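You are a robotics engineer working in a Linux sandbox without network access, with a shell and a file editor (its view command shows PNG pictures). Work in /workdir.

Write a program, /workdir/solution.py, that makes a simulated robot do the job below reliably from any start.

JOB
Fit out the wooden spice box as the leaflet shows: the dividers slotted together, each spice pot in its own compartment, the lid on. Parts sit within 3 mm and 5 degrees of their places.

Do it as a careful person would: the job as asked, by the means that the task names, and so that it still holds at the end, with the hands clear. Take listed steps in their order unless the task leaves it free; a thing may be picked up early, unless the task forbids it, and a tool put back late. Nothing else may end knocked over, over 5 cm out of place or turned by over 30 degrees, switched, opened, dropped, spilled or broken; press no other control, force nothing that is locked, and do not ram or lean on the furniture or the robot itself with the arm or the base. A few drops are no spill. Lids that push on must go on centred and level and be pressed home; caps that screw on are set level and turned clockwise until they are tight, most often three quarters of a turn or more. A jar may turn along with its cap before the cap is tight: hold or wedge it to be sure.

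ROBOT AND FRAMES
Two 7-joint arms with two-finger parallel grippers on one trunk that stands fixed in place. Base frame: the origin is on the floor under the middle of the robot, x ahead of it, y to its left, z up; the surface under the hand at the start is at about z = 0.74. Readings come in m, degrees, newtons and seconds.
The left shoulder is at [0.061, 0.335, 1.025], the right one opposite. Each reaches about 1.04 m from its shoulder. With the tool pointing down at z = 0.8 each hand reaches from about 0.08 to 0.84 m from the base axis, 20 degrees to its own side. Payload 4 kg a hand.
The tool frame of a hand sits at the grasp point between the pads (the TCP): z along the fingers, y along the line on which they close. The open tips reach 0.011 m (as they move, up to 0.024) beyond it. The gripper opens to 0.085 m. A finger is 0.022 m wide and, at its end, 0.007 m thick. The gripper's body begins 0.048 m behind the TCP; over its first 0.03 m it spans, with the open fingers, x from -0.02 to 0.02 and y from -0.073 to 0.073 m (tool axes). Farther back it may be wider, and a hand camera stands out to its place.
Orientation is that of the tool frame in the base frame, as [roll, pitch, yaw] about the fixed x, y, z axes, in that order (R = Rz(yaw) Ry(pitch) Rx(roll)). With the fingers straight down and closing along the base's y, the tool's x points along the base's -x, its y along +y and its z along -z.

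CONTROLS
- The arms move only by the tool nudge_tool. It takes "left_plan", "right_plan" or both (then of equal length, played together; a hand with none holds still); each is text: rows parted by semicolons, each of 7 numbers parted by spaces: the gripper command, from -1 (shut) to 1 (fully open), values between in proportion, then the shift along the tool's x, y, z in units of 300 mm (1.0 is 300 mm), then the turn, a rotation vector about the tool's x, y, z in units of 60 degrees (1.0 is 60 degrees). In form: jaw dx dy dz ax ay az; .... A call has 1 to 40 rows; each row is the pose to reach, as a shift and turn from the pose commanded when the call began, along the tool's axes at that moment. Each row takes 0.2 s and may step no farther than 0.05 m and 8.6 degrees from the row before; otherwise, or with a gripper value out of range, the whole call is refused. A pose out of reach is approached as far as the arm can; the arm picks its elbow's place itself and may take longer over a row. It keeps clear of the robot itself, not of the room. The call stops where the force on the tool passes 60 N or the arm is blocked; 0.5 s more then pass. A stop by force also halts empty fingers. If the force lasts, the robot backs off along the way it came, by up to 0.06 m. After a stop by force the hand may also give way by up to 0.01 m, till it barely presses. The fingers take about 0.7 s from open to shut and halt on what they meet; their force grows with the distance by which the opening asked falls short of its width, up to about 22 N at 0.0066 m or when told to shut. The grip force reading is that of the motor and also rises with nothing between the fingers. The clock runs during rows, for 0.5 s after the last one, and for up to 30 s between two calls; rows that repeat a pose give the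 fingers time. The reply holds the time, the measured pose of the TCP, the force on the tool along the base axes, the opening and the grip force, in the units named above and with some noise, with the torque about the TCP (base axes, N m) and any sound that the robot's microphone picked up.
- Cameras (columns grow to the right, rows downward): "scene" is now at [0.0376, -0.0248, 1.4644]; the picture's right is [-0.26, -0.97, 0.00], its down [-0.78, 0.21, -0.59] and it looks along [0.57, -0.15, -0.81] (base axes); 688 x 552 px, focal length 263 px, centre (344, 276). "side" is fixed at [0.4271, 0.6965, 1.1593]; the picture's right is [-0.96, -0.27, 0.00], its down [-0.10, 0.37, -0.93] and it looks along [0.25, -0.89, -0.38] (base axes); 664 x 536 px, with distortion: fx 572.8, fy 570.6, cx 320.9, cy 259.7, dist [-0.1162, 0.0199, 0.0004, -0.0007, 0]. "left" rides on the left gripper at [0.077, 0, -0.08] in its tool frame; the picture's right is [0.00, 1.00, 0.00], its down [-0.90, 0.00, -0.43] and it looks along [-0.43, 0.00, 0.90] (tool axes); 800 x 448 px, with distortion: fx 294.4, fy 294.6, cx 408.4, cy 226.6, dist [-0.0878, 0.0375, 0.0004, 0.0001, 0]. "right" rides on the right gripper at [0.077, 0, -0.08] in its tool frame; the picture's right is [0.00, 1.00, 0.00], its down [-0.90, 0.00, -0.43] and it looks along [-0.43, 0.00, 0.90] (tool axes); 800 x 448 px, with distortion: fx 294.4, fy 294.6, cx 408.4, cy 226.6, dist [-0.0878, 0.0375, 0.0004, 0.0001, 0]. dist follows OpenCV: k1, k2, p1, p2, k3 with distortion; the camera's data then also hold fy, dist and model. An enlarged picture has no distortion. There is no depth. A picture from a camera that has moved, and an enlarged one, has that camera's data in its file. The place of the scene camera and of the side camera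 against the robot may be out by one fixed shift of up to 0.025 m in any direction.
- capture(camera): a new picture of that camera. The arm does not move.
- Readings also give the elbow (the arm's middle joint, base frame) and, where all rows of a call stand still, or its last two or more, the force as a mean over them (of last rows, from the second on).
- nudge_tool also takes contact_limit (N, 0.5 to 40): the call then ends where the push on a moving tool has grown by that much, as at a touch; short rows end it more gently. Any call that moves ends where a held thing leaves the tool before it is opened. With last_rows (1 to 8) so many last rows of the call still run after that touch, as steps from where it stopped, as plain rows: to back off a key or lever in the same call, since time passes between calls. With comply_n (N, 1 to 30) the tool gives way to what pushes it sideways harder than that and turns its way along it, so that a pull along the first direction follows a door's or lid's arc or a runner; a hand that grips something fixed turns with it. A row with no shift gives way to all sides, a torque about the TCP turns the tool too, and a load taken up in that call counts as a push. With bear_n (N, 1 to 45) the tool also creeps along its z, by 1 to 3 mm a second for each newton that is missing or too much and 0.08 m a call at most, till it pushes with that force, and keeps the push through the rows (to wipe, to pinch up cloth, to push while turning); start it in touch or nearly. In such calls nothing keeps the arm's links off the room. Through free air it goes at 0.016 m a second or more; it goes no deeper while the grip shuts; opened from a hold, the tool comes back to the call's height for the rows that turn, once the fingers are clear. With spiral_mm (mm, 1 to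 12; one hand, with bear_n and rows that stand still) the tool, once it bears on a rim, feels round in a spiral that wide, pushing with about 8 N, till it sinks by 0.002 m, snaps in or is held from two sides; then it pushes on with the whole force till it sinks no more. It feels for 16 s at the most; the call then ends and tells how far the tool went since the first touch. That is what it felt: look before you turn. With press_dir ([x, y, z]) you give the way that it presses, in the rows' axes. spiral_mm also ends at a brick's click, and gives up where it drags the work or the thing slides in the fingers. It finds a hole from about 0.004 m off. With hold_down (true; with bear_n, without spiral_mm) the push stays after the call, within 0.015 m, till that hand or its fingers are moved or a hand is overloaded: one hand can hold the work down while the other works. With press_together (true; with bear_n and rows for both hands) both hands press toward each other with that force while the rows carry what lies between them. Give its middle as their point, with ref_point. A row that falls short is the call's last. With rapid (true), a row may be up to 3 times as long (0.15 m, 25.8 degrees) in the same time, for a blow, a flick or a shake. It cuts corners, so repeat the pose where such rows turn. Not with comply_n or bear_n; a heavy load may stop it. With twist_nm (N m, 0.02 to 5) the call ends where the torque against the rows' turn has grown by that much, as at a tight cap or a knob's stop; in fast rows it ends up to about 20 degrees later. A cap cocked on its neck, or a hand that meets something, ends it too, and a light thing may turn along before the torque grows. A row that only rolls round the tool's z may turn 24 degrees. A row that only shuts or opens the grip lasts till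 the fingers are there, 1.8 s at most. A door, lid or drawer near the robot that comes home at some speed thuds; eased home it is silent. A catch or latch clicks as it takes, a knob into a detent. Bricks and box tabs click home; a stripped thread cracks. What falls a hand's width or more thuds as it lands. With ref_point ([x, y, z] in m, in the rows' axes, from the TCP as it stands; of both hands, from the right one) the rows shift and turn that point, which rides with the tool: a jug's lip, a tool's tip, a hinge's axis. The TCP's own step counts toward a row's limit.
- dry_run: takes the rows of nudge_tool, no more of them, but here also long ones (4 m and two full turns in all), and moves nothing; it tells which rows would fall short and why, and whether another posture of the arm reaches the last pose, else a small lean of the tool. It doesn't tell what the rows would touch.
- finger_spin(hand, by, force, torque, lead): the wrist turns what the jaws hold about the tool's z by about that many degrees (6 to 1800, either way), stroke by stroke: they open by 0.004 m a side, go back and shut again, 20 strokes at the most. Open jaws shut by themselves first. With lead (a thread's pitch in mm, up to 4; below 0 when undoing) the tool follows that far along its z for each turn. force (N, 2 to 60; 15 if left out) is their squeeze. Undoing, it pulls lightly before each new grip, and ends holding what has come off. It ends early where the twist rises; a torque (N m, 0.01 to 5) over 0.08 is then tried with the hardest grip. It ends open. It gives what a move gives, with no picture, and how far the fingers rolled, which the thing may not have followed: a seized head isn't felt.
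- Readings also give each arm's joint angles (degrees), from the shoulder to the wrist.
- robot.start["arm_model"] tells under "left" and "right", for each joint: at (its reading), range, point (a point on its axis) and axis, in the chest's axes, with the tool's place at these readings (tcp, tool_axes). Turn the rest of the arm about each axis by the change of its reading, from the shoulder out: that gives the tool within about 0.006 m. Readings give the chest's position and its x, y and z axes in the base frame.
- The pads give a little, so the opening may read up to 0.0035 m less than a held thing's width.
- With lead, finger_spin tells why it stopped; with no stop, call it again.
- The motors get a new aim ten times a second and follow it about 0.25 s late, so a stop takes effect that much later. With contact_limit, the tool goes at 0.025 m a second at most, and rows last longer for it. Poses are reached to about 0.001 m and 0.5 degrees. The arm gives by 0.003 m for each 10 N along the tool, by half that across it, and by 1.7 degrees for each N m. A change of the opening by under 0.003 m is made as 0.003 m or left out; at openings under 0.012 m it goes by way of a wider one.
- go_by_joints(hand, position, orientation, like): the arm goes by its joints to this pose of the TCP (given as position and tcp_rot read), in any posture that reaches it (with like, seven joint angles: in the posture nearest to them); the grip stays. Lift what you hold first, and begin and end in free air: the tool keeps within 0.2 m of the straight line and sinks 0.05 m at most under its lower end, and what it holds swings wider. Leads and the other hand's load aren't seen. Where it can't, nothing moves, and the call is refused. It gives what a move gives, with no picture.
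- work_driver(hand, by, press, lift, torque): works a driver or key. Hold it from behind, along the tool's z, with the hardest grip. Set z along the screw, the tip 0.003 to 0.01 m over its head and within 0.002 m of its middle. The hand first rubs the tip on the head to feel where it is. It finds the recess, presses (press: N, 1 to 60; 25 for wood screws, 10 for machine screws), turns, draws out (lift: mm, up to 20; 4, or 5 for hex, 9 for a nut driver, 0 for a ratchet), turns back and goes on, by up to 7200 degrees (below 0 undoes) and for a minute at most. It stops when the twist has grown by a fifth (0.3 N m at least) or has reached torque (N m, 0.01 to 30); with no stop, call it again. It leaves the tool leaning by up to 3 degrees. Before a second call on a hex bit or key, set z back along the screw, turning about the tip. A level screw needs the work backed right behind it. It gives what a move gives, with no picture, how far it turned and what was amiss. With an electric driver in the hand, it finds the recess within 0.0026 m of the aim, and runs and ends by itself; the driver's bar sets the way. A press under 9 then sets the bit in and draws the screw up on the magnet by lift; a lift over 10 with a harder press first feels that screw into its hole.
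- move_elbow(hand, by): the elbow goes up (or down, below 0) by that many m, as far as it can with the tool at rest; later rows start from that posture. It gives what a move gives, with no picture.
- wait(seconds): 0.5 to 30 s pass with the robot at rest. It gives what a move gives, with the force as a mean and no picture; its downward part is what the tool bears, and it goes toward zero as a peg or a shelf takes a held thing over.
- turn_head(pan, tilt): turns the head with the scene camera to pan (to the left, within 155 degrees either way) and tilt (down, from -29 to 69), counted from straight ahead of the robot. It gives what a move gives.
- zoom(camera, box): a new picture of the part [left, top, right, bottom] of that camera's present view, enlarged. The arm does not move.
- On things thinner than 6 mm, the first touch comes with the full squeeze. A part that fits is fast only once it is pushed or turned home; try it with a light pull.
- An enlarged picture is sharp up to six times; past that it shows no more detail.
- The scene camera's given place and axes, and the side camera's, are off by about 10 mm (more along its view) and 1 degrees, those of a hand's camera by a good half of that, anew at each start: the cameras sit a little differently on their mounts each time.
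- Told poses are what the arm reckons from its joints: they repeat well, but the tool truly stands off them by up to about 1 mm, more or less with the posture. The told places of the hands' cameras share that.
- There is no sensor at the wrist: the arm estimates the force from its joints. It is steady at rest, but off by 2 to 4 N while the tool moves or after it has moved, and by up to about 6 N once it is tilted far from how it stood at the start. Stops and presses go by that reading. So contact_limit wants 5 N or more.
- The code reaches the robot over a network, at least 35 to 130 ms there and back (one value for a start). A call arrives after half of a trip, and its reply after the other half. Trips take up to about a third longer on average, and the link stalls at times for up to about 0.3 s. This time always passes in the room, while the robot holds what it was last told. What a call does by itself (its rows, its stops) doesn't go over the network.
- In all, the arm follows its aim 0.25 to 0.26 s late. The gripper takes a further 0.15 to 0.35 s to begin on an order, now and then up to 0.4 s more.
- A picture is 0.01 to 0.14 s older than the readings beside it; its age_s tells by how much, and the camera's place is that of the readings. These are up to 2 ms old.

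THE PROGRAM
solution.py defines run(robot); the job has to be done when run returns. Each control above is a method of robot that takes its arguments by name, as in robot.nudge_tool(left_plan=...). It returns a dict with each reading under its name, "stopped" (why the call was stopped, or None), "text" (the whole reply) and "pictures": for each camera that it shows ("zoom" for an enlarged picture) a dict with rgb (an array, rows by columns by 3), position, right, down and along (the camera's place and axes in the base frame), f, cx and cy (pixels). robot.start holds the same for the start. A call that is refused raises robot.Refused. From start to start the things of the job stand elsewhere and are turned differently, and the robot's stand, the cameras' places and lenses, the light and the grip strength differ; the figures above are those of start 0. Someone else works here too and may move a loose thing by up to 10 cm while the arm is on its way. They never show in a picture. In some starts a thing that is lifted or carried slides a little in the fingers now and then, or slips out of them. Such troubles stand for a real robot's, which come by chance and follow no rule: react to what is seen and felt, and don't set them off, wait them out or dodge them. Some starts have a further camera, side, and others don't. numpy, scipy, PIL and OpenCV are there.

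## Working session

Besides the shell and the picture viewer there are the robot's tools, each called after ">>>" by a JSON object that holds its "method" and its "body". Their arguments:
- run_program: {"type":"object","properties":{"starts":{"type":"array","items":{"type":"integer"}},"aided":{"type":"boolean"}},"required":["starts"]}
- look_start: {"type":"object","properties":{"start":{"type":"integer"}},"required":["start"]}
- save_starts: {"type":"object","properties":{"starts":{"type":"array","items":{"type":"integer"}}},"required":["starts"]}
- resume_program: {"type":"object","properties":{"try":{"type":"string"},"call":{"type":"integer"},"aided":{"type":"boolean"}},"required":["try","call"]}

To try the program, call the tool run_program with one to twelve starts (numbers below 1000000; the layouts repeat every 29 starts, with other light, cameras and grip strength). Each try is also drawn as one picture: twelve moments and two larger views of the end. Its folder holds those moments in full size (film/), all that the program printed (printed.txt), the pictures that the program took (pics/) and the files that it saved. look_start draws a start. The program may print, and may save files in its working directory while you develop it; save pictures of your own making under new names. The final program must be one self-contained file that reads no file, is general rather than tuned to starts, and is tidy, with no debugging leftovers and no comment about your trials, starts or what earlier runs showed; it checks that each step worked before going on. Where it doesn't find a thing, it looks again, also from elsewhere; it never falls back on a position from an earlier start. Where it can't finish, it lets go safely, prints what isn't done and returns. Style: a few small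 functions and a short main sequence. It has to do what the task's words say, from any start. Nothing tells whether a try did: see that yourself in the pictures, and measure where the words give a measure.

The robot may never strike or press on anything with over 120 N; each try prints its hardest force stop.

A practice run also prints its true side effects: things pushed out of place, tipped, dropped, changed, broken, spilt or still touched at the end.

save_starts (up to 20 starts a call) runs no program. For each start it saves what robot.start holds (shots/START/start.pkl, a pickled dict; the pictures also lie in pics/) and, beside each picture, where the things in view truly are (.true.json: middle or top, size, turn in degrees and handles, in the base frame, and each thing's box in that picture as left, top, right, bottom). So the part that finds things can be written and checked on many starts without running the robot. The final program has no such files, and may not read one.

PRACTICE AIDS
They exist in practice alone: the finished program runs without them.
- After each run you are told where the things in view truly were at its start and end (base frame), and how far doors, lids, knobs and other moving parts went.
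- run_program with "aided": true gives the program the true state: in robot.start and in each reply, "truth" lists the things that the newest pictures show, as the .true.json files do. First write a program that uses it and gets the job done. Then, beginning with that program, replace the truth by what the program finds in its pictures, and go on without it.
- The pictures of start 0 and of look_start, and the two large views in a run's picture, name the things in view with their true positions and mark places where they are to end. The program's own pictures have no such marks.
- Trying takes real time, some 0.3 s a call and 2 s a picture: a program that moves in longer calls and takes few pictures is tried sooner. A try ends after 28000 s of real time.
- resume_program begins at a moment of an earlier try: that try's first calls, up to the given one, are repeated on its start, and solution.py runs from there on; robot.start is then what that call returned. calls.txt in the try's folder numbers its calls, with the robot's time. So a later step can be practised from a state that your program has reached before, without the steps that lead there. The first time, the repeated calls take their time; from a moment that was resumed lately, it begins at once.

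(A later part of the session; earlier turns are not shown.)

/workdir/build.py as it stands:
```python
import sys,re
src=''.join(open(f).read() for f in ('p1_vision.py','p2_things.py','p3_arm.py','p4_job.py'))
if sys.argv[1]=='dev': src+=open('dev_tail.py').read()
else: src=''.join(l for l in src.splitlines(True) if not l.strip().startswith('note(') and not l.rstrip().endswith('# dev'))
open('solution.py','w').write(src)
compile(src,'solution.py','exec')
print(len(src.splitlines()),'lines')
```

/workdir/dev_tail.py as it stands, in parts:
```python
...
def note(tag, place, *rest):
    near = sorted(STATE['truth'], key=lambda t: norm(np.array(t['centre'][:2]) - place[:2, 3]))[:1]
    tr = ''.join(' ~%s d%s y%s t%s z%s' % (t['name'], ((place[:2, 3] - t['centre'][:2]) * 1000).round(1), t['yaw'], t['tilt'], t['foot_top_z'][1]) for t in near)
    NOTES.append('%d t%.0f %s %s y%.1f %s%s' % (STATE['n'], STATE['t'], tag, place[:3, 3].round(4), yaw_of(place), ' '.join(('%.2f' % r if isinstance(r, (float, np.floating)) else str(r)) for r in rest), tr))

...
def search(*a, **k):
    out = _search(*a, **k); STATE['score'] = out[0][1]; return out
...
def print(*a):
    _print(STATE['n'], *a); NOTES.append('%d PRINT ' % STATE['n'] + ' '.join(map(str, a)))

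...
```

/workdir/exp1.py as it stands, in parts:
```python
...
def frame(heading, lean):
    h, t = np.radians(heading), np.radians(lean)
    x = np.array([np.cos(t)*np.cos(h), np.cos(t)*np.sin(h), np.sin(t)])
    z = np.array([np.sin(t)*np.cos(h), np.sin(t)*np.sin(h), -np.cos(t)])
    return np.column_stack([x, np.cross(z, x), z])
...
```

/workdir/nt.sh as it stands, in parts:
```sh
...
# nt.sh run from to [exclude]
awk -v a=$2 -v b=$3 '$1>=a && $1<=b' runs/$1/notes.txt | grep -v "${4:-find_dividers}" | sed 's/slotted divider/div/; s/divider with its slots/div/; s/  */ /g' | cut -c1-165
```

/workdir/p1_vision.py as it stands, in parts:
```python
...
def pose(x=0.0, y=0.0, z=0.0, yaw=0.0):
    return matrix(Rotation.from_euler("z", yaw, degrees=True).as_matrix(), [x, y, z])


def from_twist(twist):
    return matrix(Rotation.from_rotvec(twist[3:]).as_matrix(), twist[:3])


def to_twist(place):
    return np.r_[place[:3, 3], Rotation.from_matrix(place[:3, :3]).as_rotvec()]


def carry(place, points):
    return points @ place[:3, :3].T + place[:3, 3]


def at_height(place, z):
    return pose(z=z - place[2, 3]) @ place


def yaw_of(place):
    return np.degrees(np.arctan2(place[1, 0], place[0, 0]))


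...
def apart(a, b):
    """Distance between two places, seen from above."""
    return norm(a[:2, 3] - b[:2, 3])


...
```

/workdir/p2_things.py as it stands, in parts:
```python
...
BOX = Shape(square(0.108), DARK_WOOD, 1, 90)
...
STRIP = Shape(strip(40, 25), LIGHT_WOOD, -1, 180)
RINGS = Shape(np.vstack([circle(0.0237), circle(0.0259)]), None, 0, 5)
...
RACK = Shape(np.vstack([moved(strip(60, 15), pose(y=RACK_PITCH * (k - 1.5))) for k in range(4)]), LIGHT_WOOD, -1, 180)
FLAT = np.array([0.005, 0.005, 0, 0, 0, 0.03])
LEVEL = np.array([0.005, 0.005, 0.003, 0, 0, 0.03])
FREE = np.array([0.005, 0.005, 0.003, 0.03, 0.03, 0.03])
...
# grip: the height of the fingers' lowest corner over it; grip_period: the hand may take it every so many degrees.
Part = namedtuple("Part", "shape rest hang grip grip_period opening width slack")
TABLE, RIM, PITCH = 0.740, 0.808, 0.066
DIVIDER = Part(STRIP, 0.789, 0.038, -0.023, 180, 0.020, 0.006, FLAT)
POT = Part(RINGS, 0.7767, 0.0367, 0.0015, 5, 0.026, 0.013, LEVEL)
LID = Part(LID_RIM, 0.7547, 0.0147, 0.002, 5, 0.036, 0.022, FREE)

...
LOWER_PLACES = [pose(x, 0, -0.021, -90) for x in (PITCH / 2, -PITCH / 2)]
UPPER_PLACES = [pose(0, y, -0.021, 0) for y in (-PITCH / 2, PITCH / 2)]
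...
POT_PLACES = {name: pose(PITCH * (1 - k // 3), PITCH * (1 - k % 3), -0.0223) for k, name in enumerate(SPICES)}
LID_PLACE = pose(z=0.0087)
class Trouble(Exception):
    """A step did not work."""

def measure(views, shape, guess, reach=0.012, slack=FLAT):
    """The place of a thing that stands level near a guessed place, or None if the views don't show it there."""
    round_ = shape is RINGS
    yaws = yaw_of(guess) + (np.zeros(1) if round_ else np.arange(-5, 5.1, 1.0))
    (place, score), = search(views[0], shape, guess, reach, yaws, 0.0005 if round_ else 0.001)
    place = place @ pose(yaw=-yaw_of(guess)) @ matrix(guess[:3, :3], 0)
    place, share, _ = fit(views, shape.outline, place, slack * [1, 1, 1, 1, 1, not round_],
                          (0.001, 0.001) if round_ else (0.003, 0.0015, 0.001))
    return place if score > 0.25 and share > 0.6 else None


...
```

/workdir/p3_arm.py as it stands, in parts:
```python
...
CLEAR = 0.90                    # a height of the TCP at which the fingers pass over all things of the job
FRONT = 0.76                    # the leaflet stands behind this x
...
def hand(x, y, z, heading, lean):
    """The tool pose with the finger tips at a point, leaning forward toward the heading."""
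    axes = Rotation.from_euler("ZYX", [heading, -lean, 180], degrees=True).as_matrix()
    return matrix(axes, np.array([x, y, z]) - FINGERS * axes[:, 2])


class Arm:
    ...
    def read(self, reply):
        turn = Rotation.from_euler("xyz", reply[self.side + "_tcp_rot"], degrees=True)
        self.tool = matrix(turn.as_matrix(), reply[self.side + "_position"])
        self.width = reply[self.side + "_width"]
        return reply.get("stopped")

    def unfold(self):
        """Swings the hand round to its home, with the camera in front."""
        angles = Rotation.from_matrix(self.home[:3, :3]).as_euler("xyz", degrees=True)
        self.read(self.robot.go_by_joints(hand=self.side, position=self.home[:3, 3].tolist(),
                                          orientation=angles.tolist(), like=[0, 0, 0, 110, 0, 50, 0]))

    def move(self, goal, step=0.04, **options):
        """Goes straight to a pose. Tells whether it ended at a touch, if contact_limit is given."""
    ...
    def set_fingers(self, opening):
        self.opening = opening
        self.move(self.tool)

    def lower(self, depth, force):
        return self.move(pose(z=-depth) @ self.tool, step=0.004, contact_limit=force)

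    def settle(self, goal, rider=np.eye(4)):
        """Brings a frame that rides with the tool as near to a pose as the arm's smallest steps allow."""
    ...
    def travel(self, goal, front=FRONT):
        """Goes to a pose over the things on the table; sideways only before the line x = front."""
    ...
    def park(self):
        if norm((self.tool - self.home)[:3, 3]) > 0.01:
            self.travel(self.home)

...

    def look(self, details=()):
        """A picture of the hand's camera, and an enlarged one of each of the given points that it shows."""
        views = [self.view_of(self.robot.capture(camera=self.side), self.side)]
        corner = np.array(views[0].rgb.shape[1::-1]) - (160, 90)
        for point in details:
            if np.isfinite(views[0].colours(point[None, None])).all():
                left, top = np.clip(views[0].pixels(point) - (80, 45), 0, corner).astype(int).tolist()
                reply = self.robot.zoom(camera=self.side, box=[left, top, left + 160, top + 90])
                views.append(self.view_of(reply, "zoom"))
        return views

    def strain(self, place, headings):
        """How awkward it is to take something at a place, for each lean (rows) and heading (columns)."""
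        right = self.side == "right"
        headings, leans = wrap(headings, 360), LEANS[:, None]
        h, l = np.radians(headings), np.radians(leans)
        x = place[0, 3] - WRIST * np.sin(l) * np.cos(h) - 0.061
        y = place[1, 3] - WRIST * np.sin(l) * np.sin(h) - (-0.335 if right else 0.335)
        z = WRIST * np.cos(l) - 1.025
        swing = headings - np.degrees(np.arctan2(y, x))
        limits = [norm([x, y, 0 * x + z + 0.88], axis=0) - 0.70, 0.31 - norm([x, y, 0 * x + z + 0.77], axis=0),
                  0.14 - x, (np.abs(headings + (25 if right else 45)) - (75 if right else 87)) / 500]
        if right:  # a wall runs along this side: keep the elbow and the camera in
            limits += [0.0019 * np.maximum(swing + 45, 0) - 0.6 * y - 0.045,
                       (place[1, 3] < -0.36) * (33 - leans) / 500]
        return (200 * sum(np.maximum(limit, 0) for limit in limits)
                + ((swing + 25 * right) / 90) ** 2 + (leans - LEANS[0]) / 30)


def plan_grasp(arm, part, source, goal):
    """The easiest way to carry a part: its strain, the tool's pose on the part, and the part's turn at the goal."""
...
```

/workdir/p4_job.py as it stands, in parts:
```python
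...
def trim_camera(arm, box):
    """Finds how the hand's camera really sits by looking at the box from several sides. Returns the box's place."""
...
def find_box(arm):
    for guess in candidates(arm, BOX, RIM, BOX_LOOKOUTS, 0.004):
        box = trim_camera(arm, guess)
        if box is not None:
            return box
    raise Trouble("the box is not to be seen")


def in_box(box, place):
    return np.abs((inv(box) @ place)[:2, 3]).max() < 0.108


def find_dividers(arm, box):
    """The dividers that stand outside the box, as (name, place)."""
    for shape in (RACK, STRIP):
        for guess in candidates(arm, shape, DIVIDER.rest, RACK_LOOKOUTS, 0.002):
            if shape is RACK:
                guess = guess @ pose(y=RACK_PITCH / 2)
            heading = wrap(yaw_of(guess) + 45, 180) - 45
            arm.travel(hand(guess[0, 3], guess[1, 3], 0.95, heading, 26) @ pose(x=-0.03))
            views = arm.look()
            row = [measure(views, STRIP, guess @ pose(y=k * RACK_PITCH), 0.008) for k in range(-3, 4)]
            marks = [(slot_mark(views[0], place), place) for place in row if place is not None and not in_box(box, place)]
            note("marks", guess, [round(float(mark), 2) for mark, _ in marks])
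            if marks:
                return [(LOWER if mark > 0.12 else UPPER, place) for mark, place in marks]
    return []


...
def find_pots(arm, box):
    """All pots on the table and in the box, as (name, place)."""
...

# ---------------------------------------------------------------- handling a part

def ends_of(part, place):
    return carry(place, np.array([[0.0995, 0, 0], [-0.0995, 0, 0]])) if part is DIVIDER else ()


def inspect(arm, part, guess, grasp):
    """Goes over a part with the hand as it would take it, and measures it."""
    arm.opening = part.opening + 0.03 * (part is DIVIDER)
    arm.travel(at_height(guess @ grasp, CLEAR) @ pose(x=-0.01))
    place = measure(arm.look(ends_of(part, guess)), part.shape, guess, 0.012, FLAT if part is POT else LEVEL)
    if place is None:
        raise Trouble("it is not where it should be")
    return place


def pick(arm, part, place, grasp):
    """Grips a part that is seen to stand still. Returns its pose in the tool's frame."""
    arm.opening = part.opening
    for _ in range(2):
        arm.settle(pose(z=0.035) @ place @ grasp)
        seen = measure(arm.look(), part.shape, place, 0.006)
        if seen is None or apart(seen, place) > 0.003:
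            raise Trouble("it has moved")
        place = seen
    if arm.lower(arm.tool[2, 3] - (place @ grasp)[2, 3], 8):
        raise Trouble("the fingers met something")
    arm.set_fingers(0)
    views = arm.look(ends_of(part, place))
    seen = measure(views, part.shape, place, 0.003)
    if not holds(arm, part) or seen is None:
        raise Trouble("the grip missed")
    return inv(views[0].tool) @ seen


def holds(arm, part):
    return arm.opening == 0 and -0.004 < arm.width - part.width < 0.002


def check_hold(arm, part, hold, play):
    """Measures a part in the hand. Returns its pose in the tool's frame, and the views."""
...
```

View /workdir/v/a.png

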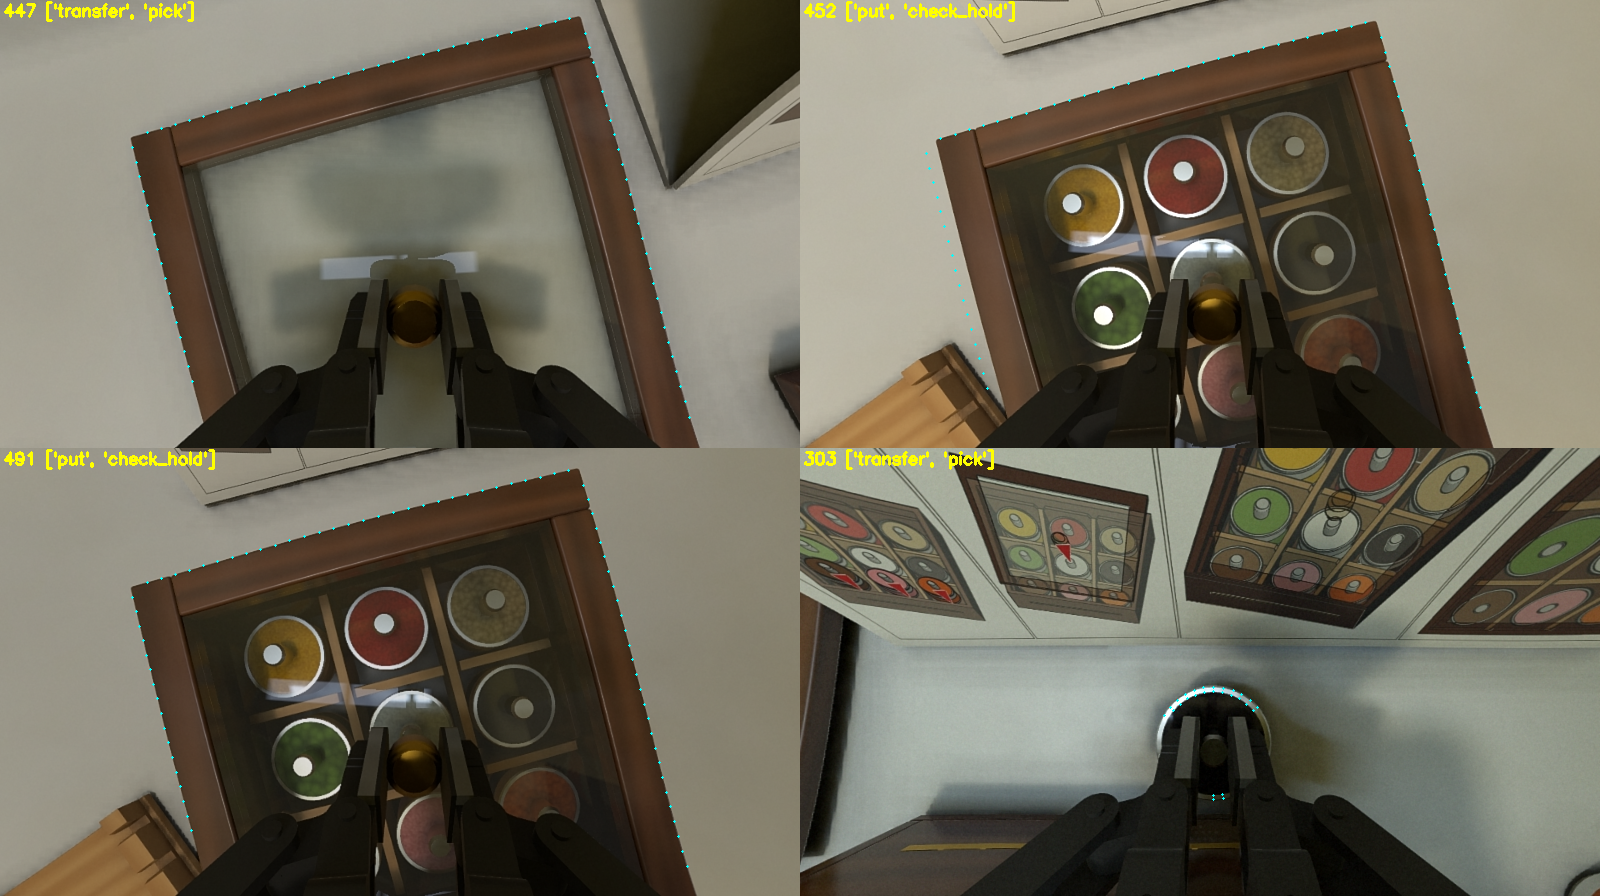

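```bash
cd /workdir && for r in 011_start1 011_start5 011_start20 011_start11; do echo $r; grep -E " hold | entry | entered | seat |DONE div|PRINT|inspect STRIP" runs/$r/notes.txt | grep -v " pot d\[" | sed 's/slotted divider/div/; s/divider with its slots/div/; s/  */ /g' | cut -c1-140 | head -34; done
```

```text
011_start1
36 t58 m inspect STRIP [0.5524 0.312 0.789 ] y-83.0 0.82 0.98 [-0.09 -0.1 0.04] ~div d[-0.6 1. ] y-83.0 t0 z0.789
51 t74 hold [0.6974 0.0399 0.8603] y-91.2 [-0.11 0.17 -0. 0.01 -0.04 -3.58] ~div d[-0.6 0.9] y-91.0 t0 z0.861
52 t76 entry [0.696 0.0396 0.8495] y-91.2 [-0.2 0.1 24.3 3. -0.5 -1.1] ~div d[-2. 0.6] y-91.0 t0 z0.861
53 t77 entered [0.6954 0.0395 0.8372] y-91.2 [-0.1 -0.5 12. 3. -0.5 -1.1] ~div d[-2.6 0.5] y-91.0 t0 z0.861
55 t77 hold [0.6955 0.0396 0.837 ] y-91.4 [ 0.09 0.05 -0. 0. -0.04 -2.15] ~div d[-0.5 0.6] y-91.0 t0 z0.837
56 t81 seat [0.6963 0.0396 0.7868] y-91.1 [-0.3 0.3 -0.4 3. -2.3 0.7] ~div d[0.3 0.6] y-91.0 t0 z0.837
58 t81 hold [0.6965 0.0399 0.7869] y-91.3 [-0.23 0.13 -0. -0.02 -0.05 -2.61] ~div d[0.5 0.9] y-91.0 t0 z0.787
64 t87 m inspect STRIP [0.6962 0.0404 0.785 ] y-91.3 0.81 0.98 [ 0.25 1.11 -2.13] ~div d[0.2 1.4] y-91.0 t0 z0.787
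64 t87 DONE div up [0.6962 0.0404 0.785 ] y-91.3 [ 0.3 1.1 -2.1] ~div d[0.2 1.4] y-91.0 t0 z0.787
68 t90 m inspect STRIP [0.6198 0.3203 0.789 ] y-83.1 0.81 0.97 [-0.22 0.07 -0.05] ~div d[-0.2 0.3] y-83.0 t0 z0.789
83 t106 hold [0.6296 0.0411 0.8601] y-91.4 [-0.09 -0.05 -0.01 -0. -0. -0.83] ~div d[-0.4 1.1] y-91.0 t0 z0.86
84 t107 entry [0.63 0.0406 0.8495] y-91.0 [-0.3 -0. 24.3 2.2 2.7 2.4] ~div d[0. 0.6] y-91.0 t0 z0.86
85 t109 entered [0.6302 0.0405 0.8366] y-90.9 [-0.2 0.2 11.4 2.2 2.7 4.2] ~div d[0.2 0.5] y-91.0 t0 z0.86
87 t109 hold [0.6301 0.0402 0.8367] y-91.0 [ 0.1 -0.03 -0.01 0.05 -0.04 -1.27] ~div d[-0.9 0.2] y-91.0 t0 z0.837
88 t113 seat [0.6304 0.0404 0.7871] y-91.0 [ 0. 0.3 -0.1 2.2 2.7 2.4] ~div d[-0.6 0.4] y-91.0 t0 z0.837
90 t113 hold [0.6304 0.0404 0.787 ] y-91.2 [ 0. 0.06 -0. 0. -0. -3.63] ~div d[-0.6 0.4] y-91.0 t0 z0.787
96 t118 m inspect STRIP [0.6302 0.041 0.7848] y-91.1 0.78 0.99 [ 0.07 0.53 -2.38] ~div d[-0.8 1. ] y-91.0 t0 z0.787
96 t118 DONE div up [0.6302 0.041 0.7848] y-91.1 [ 0.1 0.5 -2.4] ~div d[-0.8 1. ] y-91.0 t0 z0.787
100 t121 m inspect STRIP [0.5185 0.3078 0.7893] y-83.1 0.79 0.98 [-0.04 -0.14 0.31] ~div d[-0.5 0.8] y-83.0 t180 z0.789
121 t145 hold [0.6628 0.007 0.8598] y-1.2 [-0.09 0.23 0.01 0. 0. -1.05] ~div d[-0.2 1. ] y-1.0 t180 z0.86
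124 t148 entry [0.662 0.0068 0.8494] y-1.2 [-0.4 -0.2 24.4 0.7 -3.2 -0.4] ~div d[-1. 0.8] y-1.0 t180 z0.86
125 t150 entered [0.6624 0.0066 0.8371] y-1.2 [ 0. -0.4 12.1 0.7 -3.2 -0.4] ~div d[-0.6 0.6] y-1.0 t180 z0.86
127 t150 hold [0.6628 0.0066 0.8369] y-1.3 [ 0.12 -0.07 0.01 -0. -0. -1.67] ~div d[-0.2 0.6] y-1.0 t180 z0.838
128 t154 seat [0.6626 0.0066 0.787 ] y-1.1 [ 0.1 -0.4 -0. -0.9 -4.9 0.5] ~div d[-0.4 0.6] y-1.0 t180 z0.838
130 t154 hold [0.6623 0.0064 0.7868] y-1.2 [-0.37 -0.04 0.01 0. -0. -1.56] ~div d[-0.7 0.4] y-1.0 t180 z0.787
136 t160 m inspect STRIP [0.6625 0.0064 0.7846] y-1.2 0.72 0.99 [ 0.02 -0.58 -2.43] ~div d[-0.5 0.4] y-1.0 t180 z0.787
136 t160 DONE div down [0.6625 0.0064 0.7846] y-1.2 [ 0. -0.6 -2.4] ~div d[-0.5 0.4] y-1.0 t180 z0.787
140 t164 m inspect STRIP [0.586 0.316 0.789] y-83.1 0.79 0.96 [-0.27 -0.35 0. ] ~div d[-0. 0.] y-83.0 t180 z0.789
153 t178 hold [0.6643 0.0726 0.8608] y-1.1 [-0.13 0.05 -0. -0. 0. 1.15] ~div d[-0.7 0.6] y-1.0 t180 z0.862
155 t181 entry [0.6634 0.0727 0.8487] y-1.1 [-0.2 -0.1 24. -1.2 1.7 1.3] ~div d[-1.6 0.7] y-1.0 t180 z0.862
156 t182 entered [0.6633 0.0731 0.8362] y-1.1 [-0.3 0.3 11.5 -1.2 1.7 1.3] ~div d[-1.7 1.1] y-1.0 t180 z0.862
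158 t182 hold [0.6637 0.0732 0.836 ] y-1.2 [ 0.1 -0. -0. 0. -0. -1.79] ~div d[-0.3 0.2] y-1.0 t180 z0.837
159 t186 seat [0.6639 0.0729 0.7866] y-1.1 [ 0.3 0.2 -0.1 -2.7 -1.8 2.3] ~div d[-0.1 -0.1] y-1.0 t180 z0.837
161 t186 hold [0.664 0.0727 0.7866] y-1.1 [-0.22 -0.17 0.01 0. 0. -0.3 ] ~div d[-1. 0.7] y-1.0 t180 z0.787
011_start5
36 t58 m inspect STRIP [0.5234 0.2544 0.7888] y-66.5 0.84 0.99 [ 0.11 0.25 -0.17] ~div d[ 0.4 -0.6] y-66.0 t0 z0.789
49 t72 hold [0.6699 0.0059 0.8617] y-88.7 [ 0.01 0.05 0. -0.04 -0.02 -0.95] ~div d[ 0.9 -1.1] y-89.0 t0 z0.862
51 t75 entry [0.6706 0.007 0.8495] y-88.7 [-0.5 0.5 24.4 1.1 -1.5 -1.5] ~div d[ 1.6 -0. ] y-89.0 t0 z0.862
52 t77 entered [0.6697 0.0067 0.8368] y-88.7 [-0.2 -0.4 11.7 1.1 -1.5 -1.5] ~div d[ 0.7 -0.3] y-89.0 t0 z0.862
54 t77 hold [0.6697 0.0067 0.8368] y-88.7 [ 0.02 0.03 0. -0.03 -0.01 -0.33] ~div d[ 0.7 -1.3] y-89.0 t0 z0.837
55 t81 seat [0.6698 0.0068 0.7869] y-88.7 [-0.4 -0.4 -0.3 1.1 -3.2 -1.5] ~div d[ 0.8 -1.2] y-89.0 t0 z0.837
57 t81 hold [0.6699 0.007 0.7866] y-88.6 [-0.37 0.02 0. -0.05 -0.02 1.3 ] ~div d[ 0.9 -0. ] y-89.0 t0 z0.787
63 t86 m inspect STRIP [0.6699 0.0073 0.7849] y-88.7 0.74 1.00 [-0.31 0.96 -2.19] ~div d[0.9 0.3] y-89.0 t0 z0.787
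63 t86 DONE div up [0.6699 0.0073 0.7849] y-88.7 [-0.3 1. -2.2] ~div d[0.9 0.3] y-89.0 t0 z0.787
67 t89 m inspect STRIP [0.5856 0.2813 0.7889] y-66.4 0.80 1.00 [-0. -0.01 -0.06] ~div d[ 0.6 -0.7] y-66.0 t0 z0.789
83 t106 hold [0.6031 0.0052 0.8605] y-88.6 [-0.01 -0.07 -0.01 -0. -0. 0.76] ~div d[ 1.1 -0.8] y-89.0 t0 z0.861
90 t114 entry [0.6037 0.0046 0.8489] y-88.5 [-0.2 -0.4 24. -0.4 5.1 0.5] ~div d[ 1.7 -1.4] y-89.0 t0 z0.861
91 t116 entered [0.6038 0.0044 0.8371] y-88.5 [ 0.1 -0.3 12.2 -0.4 5.1 0.5] ~div d[ 1.8 -1.6] y-89.0 t0 z0.861
93 t116 hold [0.6038 0.0044 0.8373] y-88.5 [ 0.01 -0.12 -0.01 -0. 0. 1.39] ~div d[ 0.8 -0.6] y-89.0 t0 z0.837
94 t120 seat [0.6043 0.004 0.787 ] y-88.6 [ 0.7 0.1 0.2 -0.3 -3.6 -1.2] ~div d[ 1.3 -1. ] y-89.0 t0 z0.837
96 t120 hold [0.6042 0.0046 0.787 ] y-88.5 [-0.41 -0.15 0.01 -0. -0. 1.39] ~div d[ 0.2 -0.4] y-89.0 t0 z0.787
102 t126 m inspect STRIP [0.6039 0.005 0.7851] y-88.5 0.75 1.00 [-0.17 0.29 -1.7 ] ~div d[ 0.9 -0. ] y-89.0 t0 z0.787
102 t126 DONE div up [0.6039 0.005 0.7851] y-88.5 [-0.2 0.3 -1.7] ~div d[ 0.9 -0. ] y-89.0 t0 z0.787
106 t128 m inspect STRIP [0.4921 0.2406 0.7891] y-66.5 0.79 1.00 [ 0.21 -0.03 0.06] ~div d[ 1.1 -0.4] y-66.0 t180 z0.789
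118 t141 hold [ 0.6387 -0.0272 0.862 ] y1.5 [-0.12 0.08 0.01 -0. -0. -2.44] ~div d[0.7 0.8] y2.0 t179 z0.863
120 t144 entry [ 0.6382 -0.0272 0.8487] y1.5 [-0. -0.1 23.9 -3.5 3.7 0.7] ~div d[0.2 0.8] y2.0 t179 z0.863
121 t146 entered [ 0.6375 -0.0273 0.8368] y1.5 [-0.7 -0.2 12. -3.5 3.7 0.7] ~div d[-0.5 0.7] y2.0 t179 z0.863
123 t146 hold [ 0.6376 -0.0278 0.8369] y1.7 [ 0.11 -0.21 -0.01 -0. 0. 4.29] ~div d[0.6 0.2] y2.0 t180 z0.837
124 t150 seat [ 0.6386 -0.0269 0.7872] y1.3 [ 0.5 0.3 0.4 -3.4 -1.5 -2.8] ~div d[1.6 1.1] y2.0 t180 z0.837
126 t150 hold [ 0.6383 -0.0274 0.7873] y1.4 [-0.21 -0.29 0. -0. -0. 1.38] ~div d[ 0.3 -0.4] y1.0 t180 z0.787
132 t155 m inspect STRIP [ 0.6378 -0.0277 0.7853] y1.3 0.80 1.00 [-0.31 -0.46 -1.52] ~div d[-0.2 -0.7] y1.0 t180 z0.787
132 t155 DONE div down [ 0.6378 -0.0277 0.7853] y1.3 [-0.3 -0.5 -1.5] ~div d[-0.2 -0.7] y1.0 t180 z0.787
136 t158 m inspect STRIP [0.5543 0.2676 0.7889] y-66.5 0.80 1.00 [-0.21 -0.18 -0.14] ~div d[ 1.3 -0.4] y-67.0 t180 z0.789
150 t174 hold [0.6361 0.0384 0.8609] y1.3 [ 0.03 0.03 -0.01 0. -0. -1.39] ~div d[1.1 0.4] y1.0 t180 z0.861
154 t178 entry [0.6371 0.0384 0.8494] y1.2 [ 0.4 -0.2 24.1 2.6 3.8 -3.8] ~div d[2.1 0.4] y1.0 t180 z0.861
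155 t180 entered [0.6371 0.0384 0.8374] y1.2 [ 0.4 -0.2 12.1 2.6 3.8 -3.8] ~div d[2.1 0.4] y1.0 t180 z0.861
157 t180 hold [0.6373 0.038 0.8373] y1.5 [-0.07 -0.16 -0.01 -0. 0. 3.36] ~div d[1.3 0. ] y1.0 t180 z0.838
158 t184 seat [0.6374 0.0388 0.7871] y1.2 [ 0.9 0. -0.2 1.1 0.3 -4.5] ~div d[1.4 0.8] y1.0 t180 z0.838
160 t184 hold [0.6372 0.0385 0.7872] y1.3 [-0.15 -0.16 -0. -0. 0. 2.42] ~div d[ 1.2 -0.5] y1.0 t180 z0.787
011_start20
36 t62 m inspect STRIP [0.389 0.2011 0.7889] y-85.2 0.90 1.00 [-0.11 0.2 -0.13] ~div d[-0. 0.1] y-85.0 t0 z0.789
48 t76 hold [ 0.6232 -0.025 0.8609] y-89.8 [-0.06 -0.08 0. -0. -0. 0.3 ] ~div d[-0.8 -0. ] y-90.0 t0 z0.861
55 t85 entry [ 0.6223 -0.0254 0.8483] y-90.3 [-0.2 0.3 23.6 1.7 -2.4 -1.7] ~div d[-1.7 -0.4] y-90.0 t0 z0.861
56 t87 entered [ 0.6219 -0.0255 0.8363] y-90.3 [-0.1 -0.1 11.6 1.7 -2.4 -1.7] ~div d[-2.1 -0.5] y-90.0 t0 z0.861
58 t87 hold [ 0.6222 -0.0257 0.8363] y-90.3 [ 0.1 -0.03 0. 0. -0. 1. ] ~div d[-0.8 0.3] y-90.0 t0 z0.837
59 t91 seat [ 0.6223 -0.0257 0.7869] y-90.2 [ 0. 0.3 0.2 1.7 -2.4 0. ] ~div d[-0.7 0.3] y-90.0 t0 z0.837
61 t91 hold [ 0.6222 -0.025 0.7868] y-90.1 [-0.64 0.01 0. 0. 0. 3.09] ~div d[-0.8 1. ] y-90.0 t0 z0.787
67 t97 m inspect STRIP [ 0.6227 -0.0254 0.7845] y-90.2 0.74 1.00 [ 0.63 0.25 -2.21] ~div d[-0.3 0.6] y-90.0 t0 z0.787
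67 t97 DONE div up [ 0.6227 -0.0254 0.7845] y-90.2 [ 0.6 0.2 -2.2] ~div d[-0.3 0.6] y-90.0 t0 z0.787
71 t100 m inspect STRIP [0.4568 0.2069 0.7888] y-85.2 0.86 0.98 [-0.26 0.38 -0.15] ~div d[-0.2 -0.1] y-85.0 t0 z0.789
83 t114 hold [ 0.5566 -0.0251 0.8596] y-90.1 [-0.16 0.01 -0. -0. 0. -0.18] ~div d[-0.4 -0.1] y-90.0 t0 z0.86
84 t116 entry [ 0.5558 -0.025 0.8488] y-90.1 [-0.3 -0.4 23.6 -2. 2. 1.9] ~div d[-1.2 0. ] y-90.0 t0 z0.86
85 t117 entered [ 0.5555 -0.025 0.8368] y-90.1 [-0.3 -0.7 11.6 -2. 2. 1.9] ~div d[-1.5 0. ] y-90.0 t0 z0.86
87 t117 hold [ 0.5555 -0.0251 0.8371] y-90.1 [ 0.15 -0.02 -0. 0. -0. 0.32] ~div d[-0.5 -0.1] y-90.0 t0 z0.838
88 t121 seat [ 0.5563 -0.0248 0.7864] y-90.2 [-0.4 0.1 -0.8 -2. 0.2 0.2] ~div d[0.3 0.2] y-90.0 t0 z0.838
90 t121 hold [ 0.5563 -0.0241 0.7865] y-90.2 [-0.45 0.01 0. 0. -0. -0.26] ~div d[-0.7 0.9] y-90.0 t0 z0.787
96 t127 m inspect STRIP [ 0.5565 -0.0243 0.7844] y-90.1 0.69 1.00 [ 0.33 0.88 -2.75] ~div d[0.5 0.7] y-90.0 t0 z0.787
96 t127 DONE div up [ 0.5565 -0.0243 0.7844] y-90.1 [ 0.3 0.9 -2.8] ~div d[0.5 0.7] y-90.0 t0 z0.787
100 t131 m inspect STRIP [0.3551 0.1983 0.7888] y-85.1 0.91 1.00 [-0.08 0.42 -0.2 ] ~div d[ 0.1 -0.7] y-85.0 t180 z0.789
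113 t146 hold [ 0.5885 -0.0582 0.8612] y0.1 [-0.15 -0.05 0.01 -0. 0. 2.01] ~div d[-0.5 -0.2] y0.0 t180 z0.862
114 t148 entry [ 0.5889 -0.0588 0.8488] y-0.4 [ 0.1 0.3 23.9 -0.4 4.5 -3.3] ~div d[-0.1 -0.8] y0.0 t180 z0.862
115 t150 entered [ 0.5893 -0.0589 0.8369] y-0.3 [ 0.5 0.3 12. 1.2 4.5 -2.6] ~div d[ 0.3 -0.9] y0.0 t180 z0.862
117 t150 hold [ 0.5892 -0.0592 0.8368] y-0.3 [ 0.02 -0.03 -0.01 0. -0. 0.96] ~div d[-0.8 -1.2] y0.0 t180 z0.838
118 t154 seat [ 0.5893 -0.0591 0.7867] y-0.3 [ 0.6 0. -0.2 -0.4 2.7 -1.6] ~div d[-0.7 -1.1] y0.0 t180 z0.838
120 t154 hold [ 0.5886 -0.0593 0.7867] y-0.2 [-0.56 -0.09 -0. 0.03 0.05 2.23] ~div d[-1.4 -0.3] y0.0 t180 z0.787
126 t160 m inspect STRIP [ 0.6003 -0.0593 0.7857] y-0.2 0.70 0.76 [11.65 -0.2 -1.21] ~div d[10.3 -0.3] y0.0 t180 z0.787
126 t160 DONE div down [ 0.6003 -0.0593 0.7857] y-0.2 [11.6 -0.2 -1.2] ~div d[10.3 -0.3] y0.0 t180 z0.787
130 t162 m inspect STRIP [ 0.5889 -0.0592 0.7842] y-0.2 0.76 1.00 [-11.42 0.06 -1.57] ~div d[-1.1 -0.2] y0.0 t180 z0.787
147 t181 hold [ 0.5893 -0.0595 0.8606] y-0.2 [ 0.66 0.02 0. 0. 0. -0.43] ~div d[ 1.3 -0.5] y0.0 t180 z0.864
153 PRINT div down: it slid in the fingers
177 t231 m inspect STRIP NONE [ 0.6998 -0.0428 0.789 ] y-89.7 0.50 0.39 ~div d[ 76.8 -16.8] y-90.0 t0 z0.787
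179 PRINT div down: it is not where it should be
211 t287 m inspect STRIP [0.4228 0.204 0.7885] y-85.2 0.85 0.99 [-0.15 0.12 -0.52] ~div d[-0.2 0. ] y-85.0 t180 z0.789
224 t303 hold [ 0.5855 -0.0598 0.86 ] y-0.1 [-2.52 0.16 -0.01 0.07 0.04 0.69] ~div d[-2.5 -0.8] y0.0 t180 z0.856
011_start11
35 t59 m inspect STRIP [0.5253 0.2055 0.7878] y-70.6 0.74 0.99 [-0.02 -0.73 -1.16] ~div d[-0.7 -0.5] y-71.0 t0 z0.789
45 PRINT div up: the grip missed
54 t82 m inspect STRIP [0.5262 0.2053 0.7871] y-70.8 0.73 0.99 [ 0.51 -0.93 -1.89] ~div d[ 0.2 -0.7] y-71.0 t0 z0.789
67 t96 hold [ 0.7288 -0.0325 0.8612] y-95.2 [ 0.07 -0.01 -0. -0. -0. -1.43] ~div d[-1.2 -3.5] y-95.0 t0 z0.864
70 t100 entry [ 0.7284 -0.0312 0.8488] y-95.2 [-0. -0.4 23.7 -0.6 2.6 3.2] ~div d[-1.6 -2.2] y-95.0 t0 z0.864
71 t102 entered [ 0.7279 -0.0329 0.8364] y-95.6 [ 1.9 -1. 11.3 -6.9 -0.9 -4.5] ~div d[-2.1 -3.9] y-95.0 t0 z0.864
73 t102 hold [ 0.7284 -0.0278 0.8366] y-95.6 [-4.79 -0. 0. 0. 0. -1.42] ~div d[0.4 1.2] y-96.0 t4 z0.845
80 PRINT div up: it slid in the fingers
89 t129 m inspect STRIP [0.5262 0.2056 0.7871] y-70.7 0.74 1.00 [ 0.17 -0.7 -1.87] ~div d[ 0.2 -0.4] y-71.0 t0 z0.789
101 t142 hold [ 0.729 -0.0312 0.8599] y-95.3 [ 0. -0.01 -0. 0. -0. -1.74] ~div d[-0. -3.2] y-95.0 t0 z0.862
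102 t143 entry [ 0.7287 -0.0312 0.8494] y-95.4 [ 0.1 -0.3 24.1 -1.4 1.2 -0.8] ~div d[-0.3 -3.2] y-95.0 t0 z0.862
103 t145 entered [ 0.7284 -0.0328 0.8387] y-95.4 [ 1.6 -0.4 13.5 -0.1 2.9 -1.3] ~div d[-0.6 -4.8] y-95.0 t0 z0.862
105 t145 hold [ 0.7285 -0.0309 0.8389] y-95.6 [-2.03 -0. 0. 0.06 0.01 -2.41] ~div d[-0.5 -0.9] y-96.0 t2 z0.844
112 PRINT div up: it slid in the fingers
121 t171 m inspect STRIP [0.5266 0.2057 0.7874] y-70.7 0.74 0.99 [ 0.19 -0.76 -1.61] ~div d[-0.4 -0.3] y-71.0 t0 z0.789
134 PRINT div up: the grip missed
143 t198 m inspect STRIP [0.5265 0.2061 0.7882] y-70.8 0.72 0.99 [ 0.12 -0.29 -0.77] ~div d[-0.5 0.1] y-71.0 t0 z0.789
156 t212 hold [ 0.7292 -0.0318 0.8614] y-95.4 [ 0.11 -0.06 0. 0. 0. -1.11] ~div d[-0.8 -2.8] y-95.0 t0 z0.863
157 t214 entry [ 0.7283 -0.031 0.8489] y-95.4 [-0.2 -0.4 23.9 1.1 -1.5 -0.4] ~div d[-1.7 -2. ] y-95.0 t0 z0.863
158 t215 entered [ 0.7279 -0.033 0.8375] y-95.5 [ 1.7 -0.7 12.5 1.1 0.2 -2.1] ~div d[-2.1 -4. ] y-95.0 t0 z0.863
167 PRINT div up: it slid in the fingers
176 t242 m inspect STRIP [0.5272 0.2044 0.7861] y-70.8 0.73 0.99 [ 0.51 -1.42 -2.88] ~div d[ 0.2 -1.6] y-71.0 t0 z0.789
190 t257 hold [ 0.7288 -0.0315 0.8602] y-95.2 [-0.09 -0.06 0.01 0. -0. 1.85] ~div d[-1.2 -4.5] y-95.0 t0 z0.864
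192 t260 entry [ 0.7288 -0.0319 0.8493] y-95.1 [ 0.4 -0. 24.2 1.4 3.5 3.3] ~div d[-1.2 -4.9] y-95.0 t0 z0.864
193 t261 entered [ 0.7286 -0.0334 0.8381] y-95.2 [ 1.7 -0. 13. 1.4 7. 1.5] ~div d[-1.4 -6.4] y-95.0 t0 z0.864
195 t261 hold [ 0.7287 -0.0311 0.838 ] y-95.3 [-2.26 -0.01 0.01 -0. 0. -0.98] ~div d[-0.3 -2.1] y-95.0 t2 z0.845
201 PRINT div up: it slid in the fingers
201 PRINT Not finished: the div up is not in its place
```

```bash
cd /workdir && cp p2_things.py p2_old.py && cp p3_arm.py p3_old.py && cp p4_job.py p4_old.py && python3 - <<'EOF'
import re
s=open('p2_things.py').read()
s=s.replace('''def measure(views, shape, guess, reach=0.012, slack=FLAT):
    """The place of a thing that stands level near a guessed place, or None if the views don't show it there."""
    round_ = shape is RINGS
    yaws = yaw_of(guess) + (np.zeros(1) if round_ else np.arange(-5, 5.1, 1.0))
    (place, score), = search(views[0], shape, guess, reach, yaws, 0.0005 if round_ else 0.001)
''','''class Missing(Trouble):
    """A part has to be looked for again."""


class BoxMoved(Missing):
    """The box has to be looked for again."""


def measure(views, shape, guess, reach=0.012, slack=FLAT, sags=(0,)):
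    """The place of a thing near a guessed place, or that much lower; None if the views don't show it there."""
    round_ = shape is RINGS
    yaws = yaw_of(guess) + (np.zeros(1) if round_ else np.arange(-5, 5.1, 1.0))
    place, score = max((search(views[0], shape, pose(z=-sag) @ guess, reach, yaws, 0.0005 if round_ else 0.001)[0]
                        for sag in sags), key=lambda found: found[1])
''')
s=s.replace('''opening width slack")''','''opening width")''').replace('0.020, 0.006, FLAT)','0.020, 0.006)').replace('0.026, 0.013, LEVEL)','0.026, 0.013)').replace('0.036, 0.022, FREE)','0.036, 0.022)')
open('p2_things.py','w').write(s)

s=open('p3_arm.py').read()
s=s.replace('''    def look(self, details=()):''','''    def aimed(self, tool, point):
        """A tool pose, shifted level till the camera looks straight at a point."""
        camera = tool @ inv(from_twist(np.mean(self.camera_to_tool, 0)))
        middle = camera[:3, 3] + camera[:3, 2] * (point[2] - camera[2, 3]) / camera[2, 2]
        return pose(*(point - middle)) @ tool

    def look(self, details=()):''')
s=s.replace("0 * x + z + 0.88], axis=0) - 0.70","0 * x + z + 0.87], axis=0) - 0.70")
open('p3_arm.py','w').write(s)

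s=open('p4_job.py').read()
a=s.index('# ---------------------------------------------------------------- handling a part')
s=s[:a]+'''# ---------------------------------------------------------------- handling a part

def ends_of(part, place):
    return carry(place, np.array([[0.0995, 0, 0], [-0.0995, 0, 0]])) if part is DIVIDER else ()


def inspect(arm, part, guess, grasp, box):
    """Goes over a part with the hand turned as it would take it, and measures it."""
    arm.opening = part.opening + 0.04 * (part is DIVIDER)
    arm.travel(arm.aimed(at_height(guess @ grasp, CLEAR), guess[:3, 3]))
    if part is DIVIDER and in_box(box, guess):  # the walls fix it lengthwise
        place = measure(arm.look(), STRIP, guess, 0.004, FLAT * [0, 1, 1, 1, 1, 1])
        if place is not None:
            place = place @ pose(x=(inv(place) @ guess)[0, 3])
    else:
        place = measure(arm.look(ends_of(part, guess)), part.shape, guess, 0.012, FLAT if part is POT else LEVEL)
    if place is None or abs(place[2, 3] - guess[2, 3]) > 0.002:
        raise Missing("it is not where it should be")
    return place


def pick(arm, part, place, grasp):
    """Grips a part that is seen to stand still. Returns its pose in the tool's frame."""
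    arm.opening = part.opening
    for _ in range(2):
        arm.settle(pose(z=0.035) @ place @ grasp)
        seen = measure(arm.look(), part.shape, place, 0.006)
        if seen is None or apart(seen, place) > 0.003:
            raise Missing("it has moved")
        place = seen
    if arm.lower(arm.tool[2, 3] - (place @ grasp)[2, 3], 8):
        raise Trouble("the fingers met something")
    arm.set_fingers(0)
    if not holds(arm, part):
        raise Trouble("the grip missed")
    return check_hold(arm, part, inv(arm.tool) @ place, 0.003)


def holds(arm, part):
    return arm.opening == 0 and -0.004 < arm.width - part.width < 0.002


def check_hold(arm, part, hold, play):
    """Checks that a part is still in the hand, and within some play of its pose there. Returns that pose."""
    if not holds(arm, part):
        raise Trouble("it slipped out")
    if part is POT:  # the fingers hide it, and centre it
        return hold
    views = arm.look(ends_of(part, arm.tool @ hold))
    guess = views[0].tool @ hold
    if part is LID:
        seen = measure(views, part.shape, guess, play + 0.002, FREE, np.arange(0, 0.01, 0.001))
    else:
        seen = measure(views, part.shape, guess, play + 0.002)
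    if seen is not None: note("hold", seen, (to_twist(inv(guess) @ seen) * 1000).round(2))  # dev
    if seen is None or apart(seen, guess) > play:
        raise Trouble("it slid in the fingers")
    return inv(views[0].tool) @ seen


def measure_box(arm, box):
    seen = measure(arm.look(), BOX, box, 0.003, LEVEL)
    if seen is None:
        raise BoxMoved("the box is not where it was")
    return seen


def put(arm, part, hold, box, spot):
    """Carries the part in the hand over the box and lowers it into its place. Returns the box's place."""
    foot = pose(z=-part.hang)
    arm.travel(at_height(box @ spot, RIM + 0.015) @ inv(hold @ foot), box[0, 3] - 0.05 if part is LID else FRONT)
    if part is LID:
        hold = check_hold(arm, part, hold, 0.006)
    else:
        check_hold(arm, part, hold, 0.0006)
        box = measure_box(arm, box)
    arm.settle(at_height(box @ spot, box[2, 3] + 0.003), hold @ foot)
    note("entry", arm.tool @ hold, (to_twist(inv(box @ spot) @ arm.tool @ hold @ foot) * 1000).round(1))
    if part is DIVIDER:
        arm.lower(0.012, 8)
        note("entered", arm.tool @ hold, (to_twist(inv(box @ spot) @ arm.tool @ hold @ foot) * 1000).round(1))
        check_hold(arm, part, hold, 0.0013)
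    arm.lower((arm.tool @ hold)[2, 3] - (box @ spot)[2, 3] + 0.004, 8)
    note("seat", arm.tool @ hold, (to_twist(inv(box @ spot) @ arm.tool @ hold) * 1000).round(1))
    if (arm.tool @ hold)[2, 3] > (box @ spot)[2, 3] + (0.012 if part is POT else 0.002):
        raise Trouble("it does not go home")
    if part is DIVIDER:
        check_hold(arm, part, hold, 0.002)
    return box


def put_back(arm, origin):
    """Sets the thing in the hand down where it was taken."""
    arm.travel(at_height(origin, CLEAR), min(arm.tool[0, 3], FRONT))
    arm.settle(pose(z=0.04) @ origin)
    arm.lower(0.042, 8)


def transfer(arm, part, source, grasp, box, spot):
    """Moves a part to its spot in the box. Returns the box's place."""
    try:
        hold = pick(arm, part, source, grasp)
        origin = arm.tool
        try:
            return put(arm, part, hold, box, spot)
        except Trouble as trouble:
            note("trouble " + str(trouble), arm.tool)
            if holds(arm, part):
                put_back(arm, origin)
            raise
    finally:
        arm.set_fingers(part.opening)
        arm.move(at_height(arm.tool, CLEAR), step=0.02)


# ---------------------------------------------------------------- the job

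LOWER, UPPER = "divider with its slots up", "divider with its slots down"
DIVIDER_STEPS = [(LOWER, DIVIDER, spot) for spot in LOWER_PLACES] + [(UPPER, DIVIDER, spot) for spot in UPPER_PLACES]
POT_STEPS = [(name, POT, spot) for name, spot in POT_PLACES.items()]
LID_STEP = ("lid", LID, LID_PLACE)


class Bench:
    """The two arms, and where the box and the parts were last seen."""

    def __init__(self, robot):
        self.left = Arm(robot, "left", hand(0.45, 0.35, 1.03, 0, 25))
        self.right = Arm(robot, "right", hand(0.42, -0.30, 1.05, -10, 25))
        self.box, self.seen = None, []

    def use(self, arm):
        (self.left if arm is self.right else self.right).park()
        return arm

    def prepare(self):
        self.left.unfold()
        self.right.unfold()
        self.box = find_box(self.left)
        if trim_camera(self.use(self.right), self.box) is None:
            raise Trouble("the right hand's camera does not show the box")

    def locate(self, name, part):
        """Where the next part of a name is; looks around if that is not known."""
        if name not in dict(self.seen):
            if part is POT:
                self.seen = find_pots(self.use(self.right), self.box)
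            else:
                self.seen = (find_lid if part is LID else find_dividers)(self.use(self.left), self.box)
        if name not in dict(self.seen):
            raise Missing("it is not to be seen")
        return self.seen.pop([other for other, _ in self.seen].index(name))[1]

    def sits(self, place, spot):
        return apart(place, self.box @ spot) < 0.002 and place[2, 3] < (self.box @ spot)[2, 3] + 0.002

    def bring(self, part, place, spot):
        """Measures a part, and moves it to its spot unless it sits there. Returns where it is seen then."""
        own = self.right if part is POT else self.left
        plans = {arm: plan_grasp(arm, part, place, self.box @ spot) for arm in (self.left, self.right)}
        arm = self.use(min(plans, key=lambda arm: plans[arm][0] + 5 * (arm is not own)))
        _, grasp, turn = plans[arm]
        if part is LID:
            arm.travel(at_height(self.box @ spot @ turn @ grasp, CLEAR))
            self.box = measure_box(arm, self.box)
        place = inspect(arm, part, place, grasp, self.box)
        if self.sits(place, spot):
            return place
        self.box = transfer(arm, part, place, grasp, self.box, spot @ turn)
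        return inspect(arm, part, self.box @ spot @ turn, grasp, self.box)

    def install(self, name, part, spot):
        """Brings a part to its spot, and tries again till it is seen to sit there."""
        for _ in range(12):
            try:
                place = self.locate(name, part)
                place = self.bring(part, place, spot)
                note("DONE " + name, place, ((place - self.box @ spot)[:3, 3] * 1000).round(1))
                if self.sits(place, spot):
                    return
            except Trouble as trouble:
                print(f"{name}: {trouble}")
                if isinstance(trouble, BoxMoved):
                    self.box = find_box(self.use(self.left))
                if isinstance(trouble, Missing):
                    self.seen = []
                    continue
            self.seen.insert(0, (name, place))
        raise Trouble(f"the {name} is not in its place")

    def stray_pots(self):
        """Looks over all pots once more; returns the steps that have to be done again."""
        self.seen = find_pots(self.use(self.right), self.box)
        return [(name, part, spot) for name, part, spot in POT_STEPS
                if not any(other == name and self.sits(place, spot) for other, place in self.seen)]


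def run(robot):
    bench = Bench(robot)
    try:
        bench.prepare()
        for step in DIVIDER_STEPS + POT_STEPS:
            bench.install(*step)
        for step in bench.stray_pots():
            bench.install(*step)
        bench.install(*LID_STEP)
        print("The spice box is fitted out.")
    except (Trouble, robot.Refused) as trouble:
        print(f"Not finished: {trouble}")
    bench.left.park()
    bench.right.park()
'''
s=s.replace('''def in_box(box, place):
    return np.abs((inv(box) @ place)[:2, 3]).max() < 0.108''','''def in_box(box, place):
    return np.abs((inv(box) @ place)[:2, 3]).max() < 0.125''')
s=s.replace('''            if shape is RACK:
                guess''','''            if in_box(box, guess):
                continue
            if shape is RACK:
                guess''')
open('p4_job.py','w').write(s)
EOF
python3 build.py dev; cat t_plan.py | head -40
```

```text
809 lines
from t_common import *
exec(open('p3_arm.py').read())
class A(Arm):
    def __init__(s,side): s.side=side
L,R=A('left'),A('right')
def truth(s):
    T={}
    for f in glob.glob(f'shots/{s}/pics/*.true.json'):
        d=json.load(open(f)); d=d if isinstance(d,list) else d.get('things',d)
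        for t in d: T[t['name'],tuple(t['centre'])]=t
    return list(T.values())
if __name__=='__main__':
  for s in range(29):
    T=truth(s);b=[t for t in T if t['name']=='spice box'][0];B=pose(*b['centre'][:2],RIM,wrap(b['yaw'],90));out=f'{s:2d} '
    for t in T:
        S=pose(*t['centre'],t['yaw'])
        if t['name']=='slotted divider': jobs=[(DIVIDER,p) for p in (LOWER_PLACES if t['tilt']<90 else UPPER_PLACES)]
        elif t['name']=='glazed lid': jobs=[(LID,LID_PLACE)]
        elif t['name'].endswith(' pot'): jobs=[(POT,POT_PLACES[t['name'][:-4]])]
        else: continue
        for part,spot in jobs:
            res=[plan_grasp(a,part,S,B@spot) for a in(L,R)];k=int(np.argmin([r[0] for r in res]));c,g,turn=res[k]
            if c>1.8 or (k==0)==(part is POT) or part is LID: out+=' %s%s(%.2f,%.2f) c%.1f/%.1f h%.0f>%.0f l%.0f;'%('LR'[k],t['name'][:5],*t['centre'][:2],c,res[1-k][0],yaw_of(S@g),yaw_of(B@spot@turn@g),np.degrees(np.arcsin(g[2,0])))
    print(out)
```

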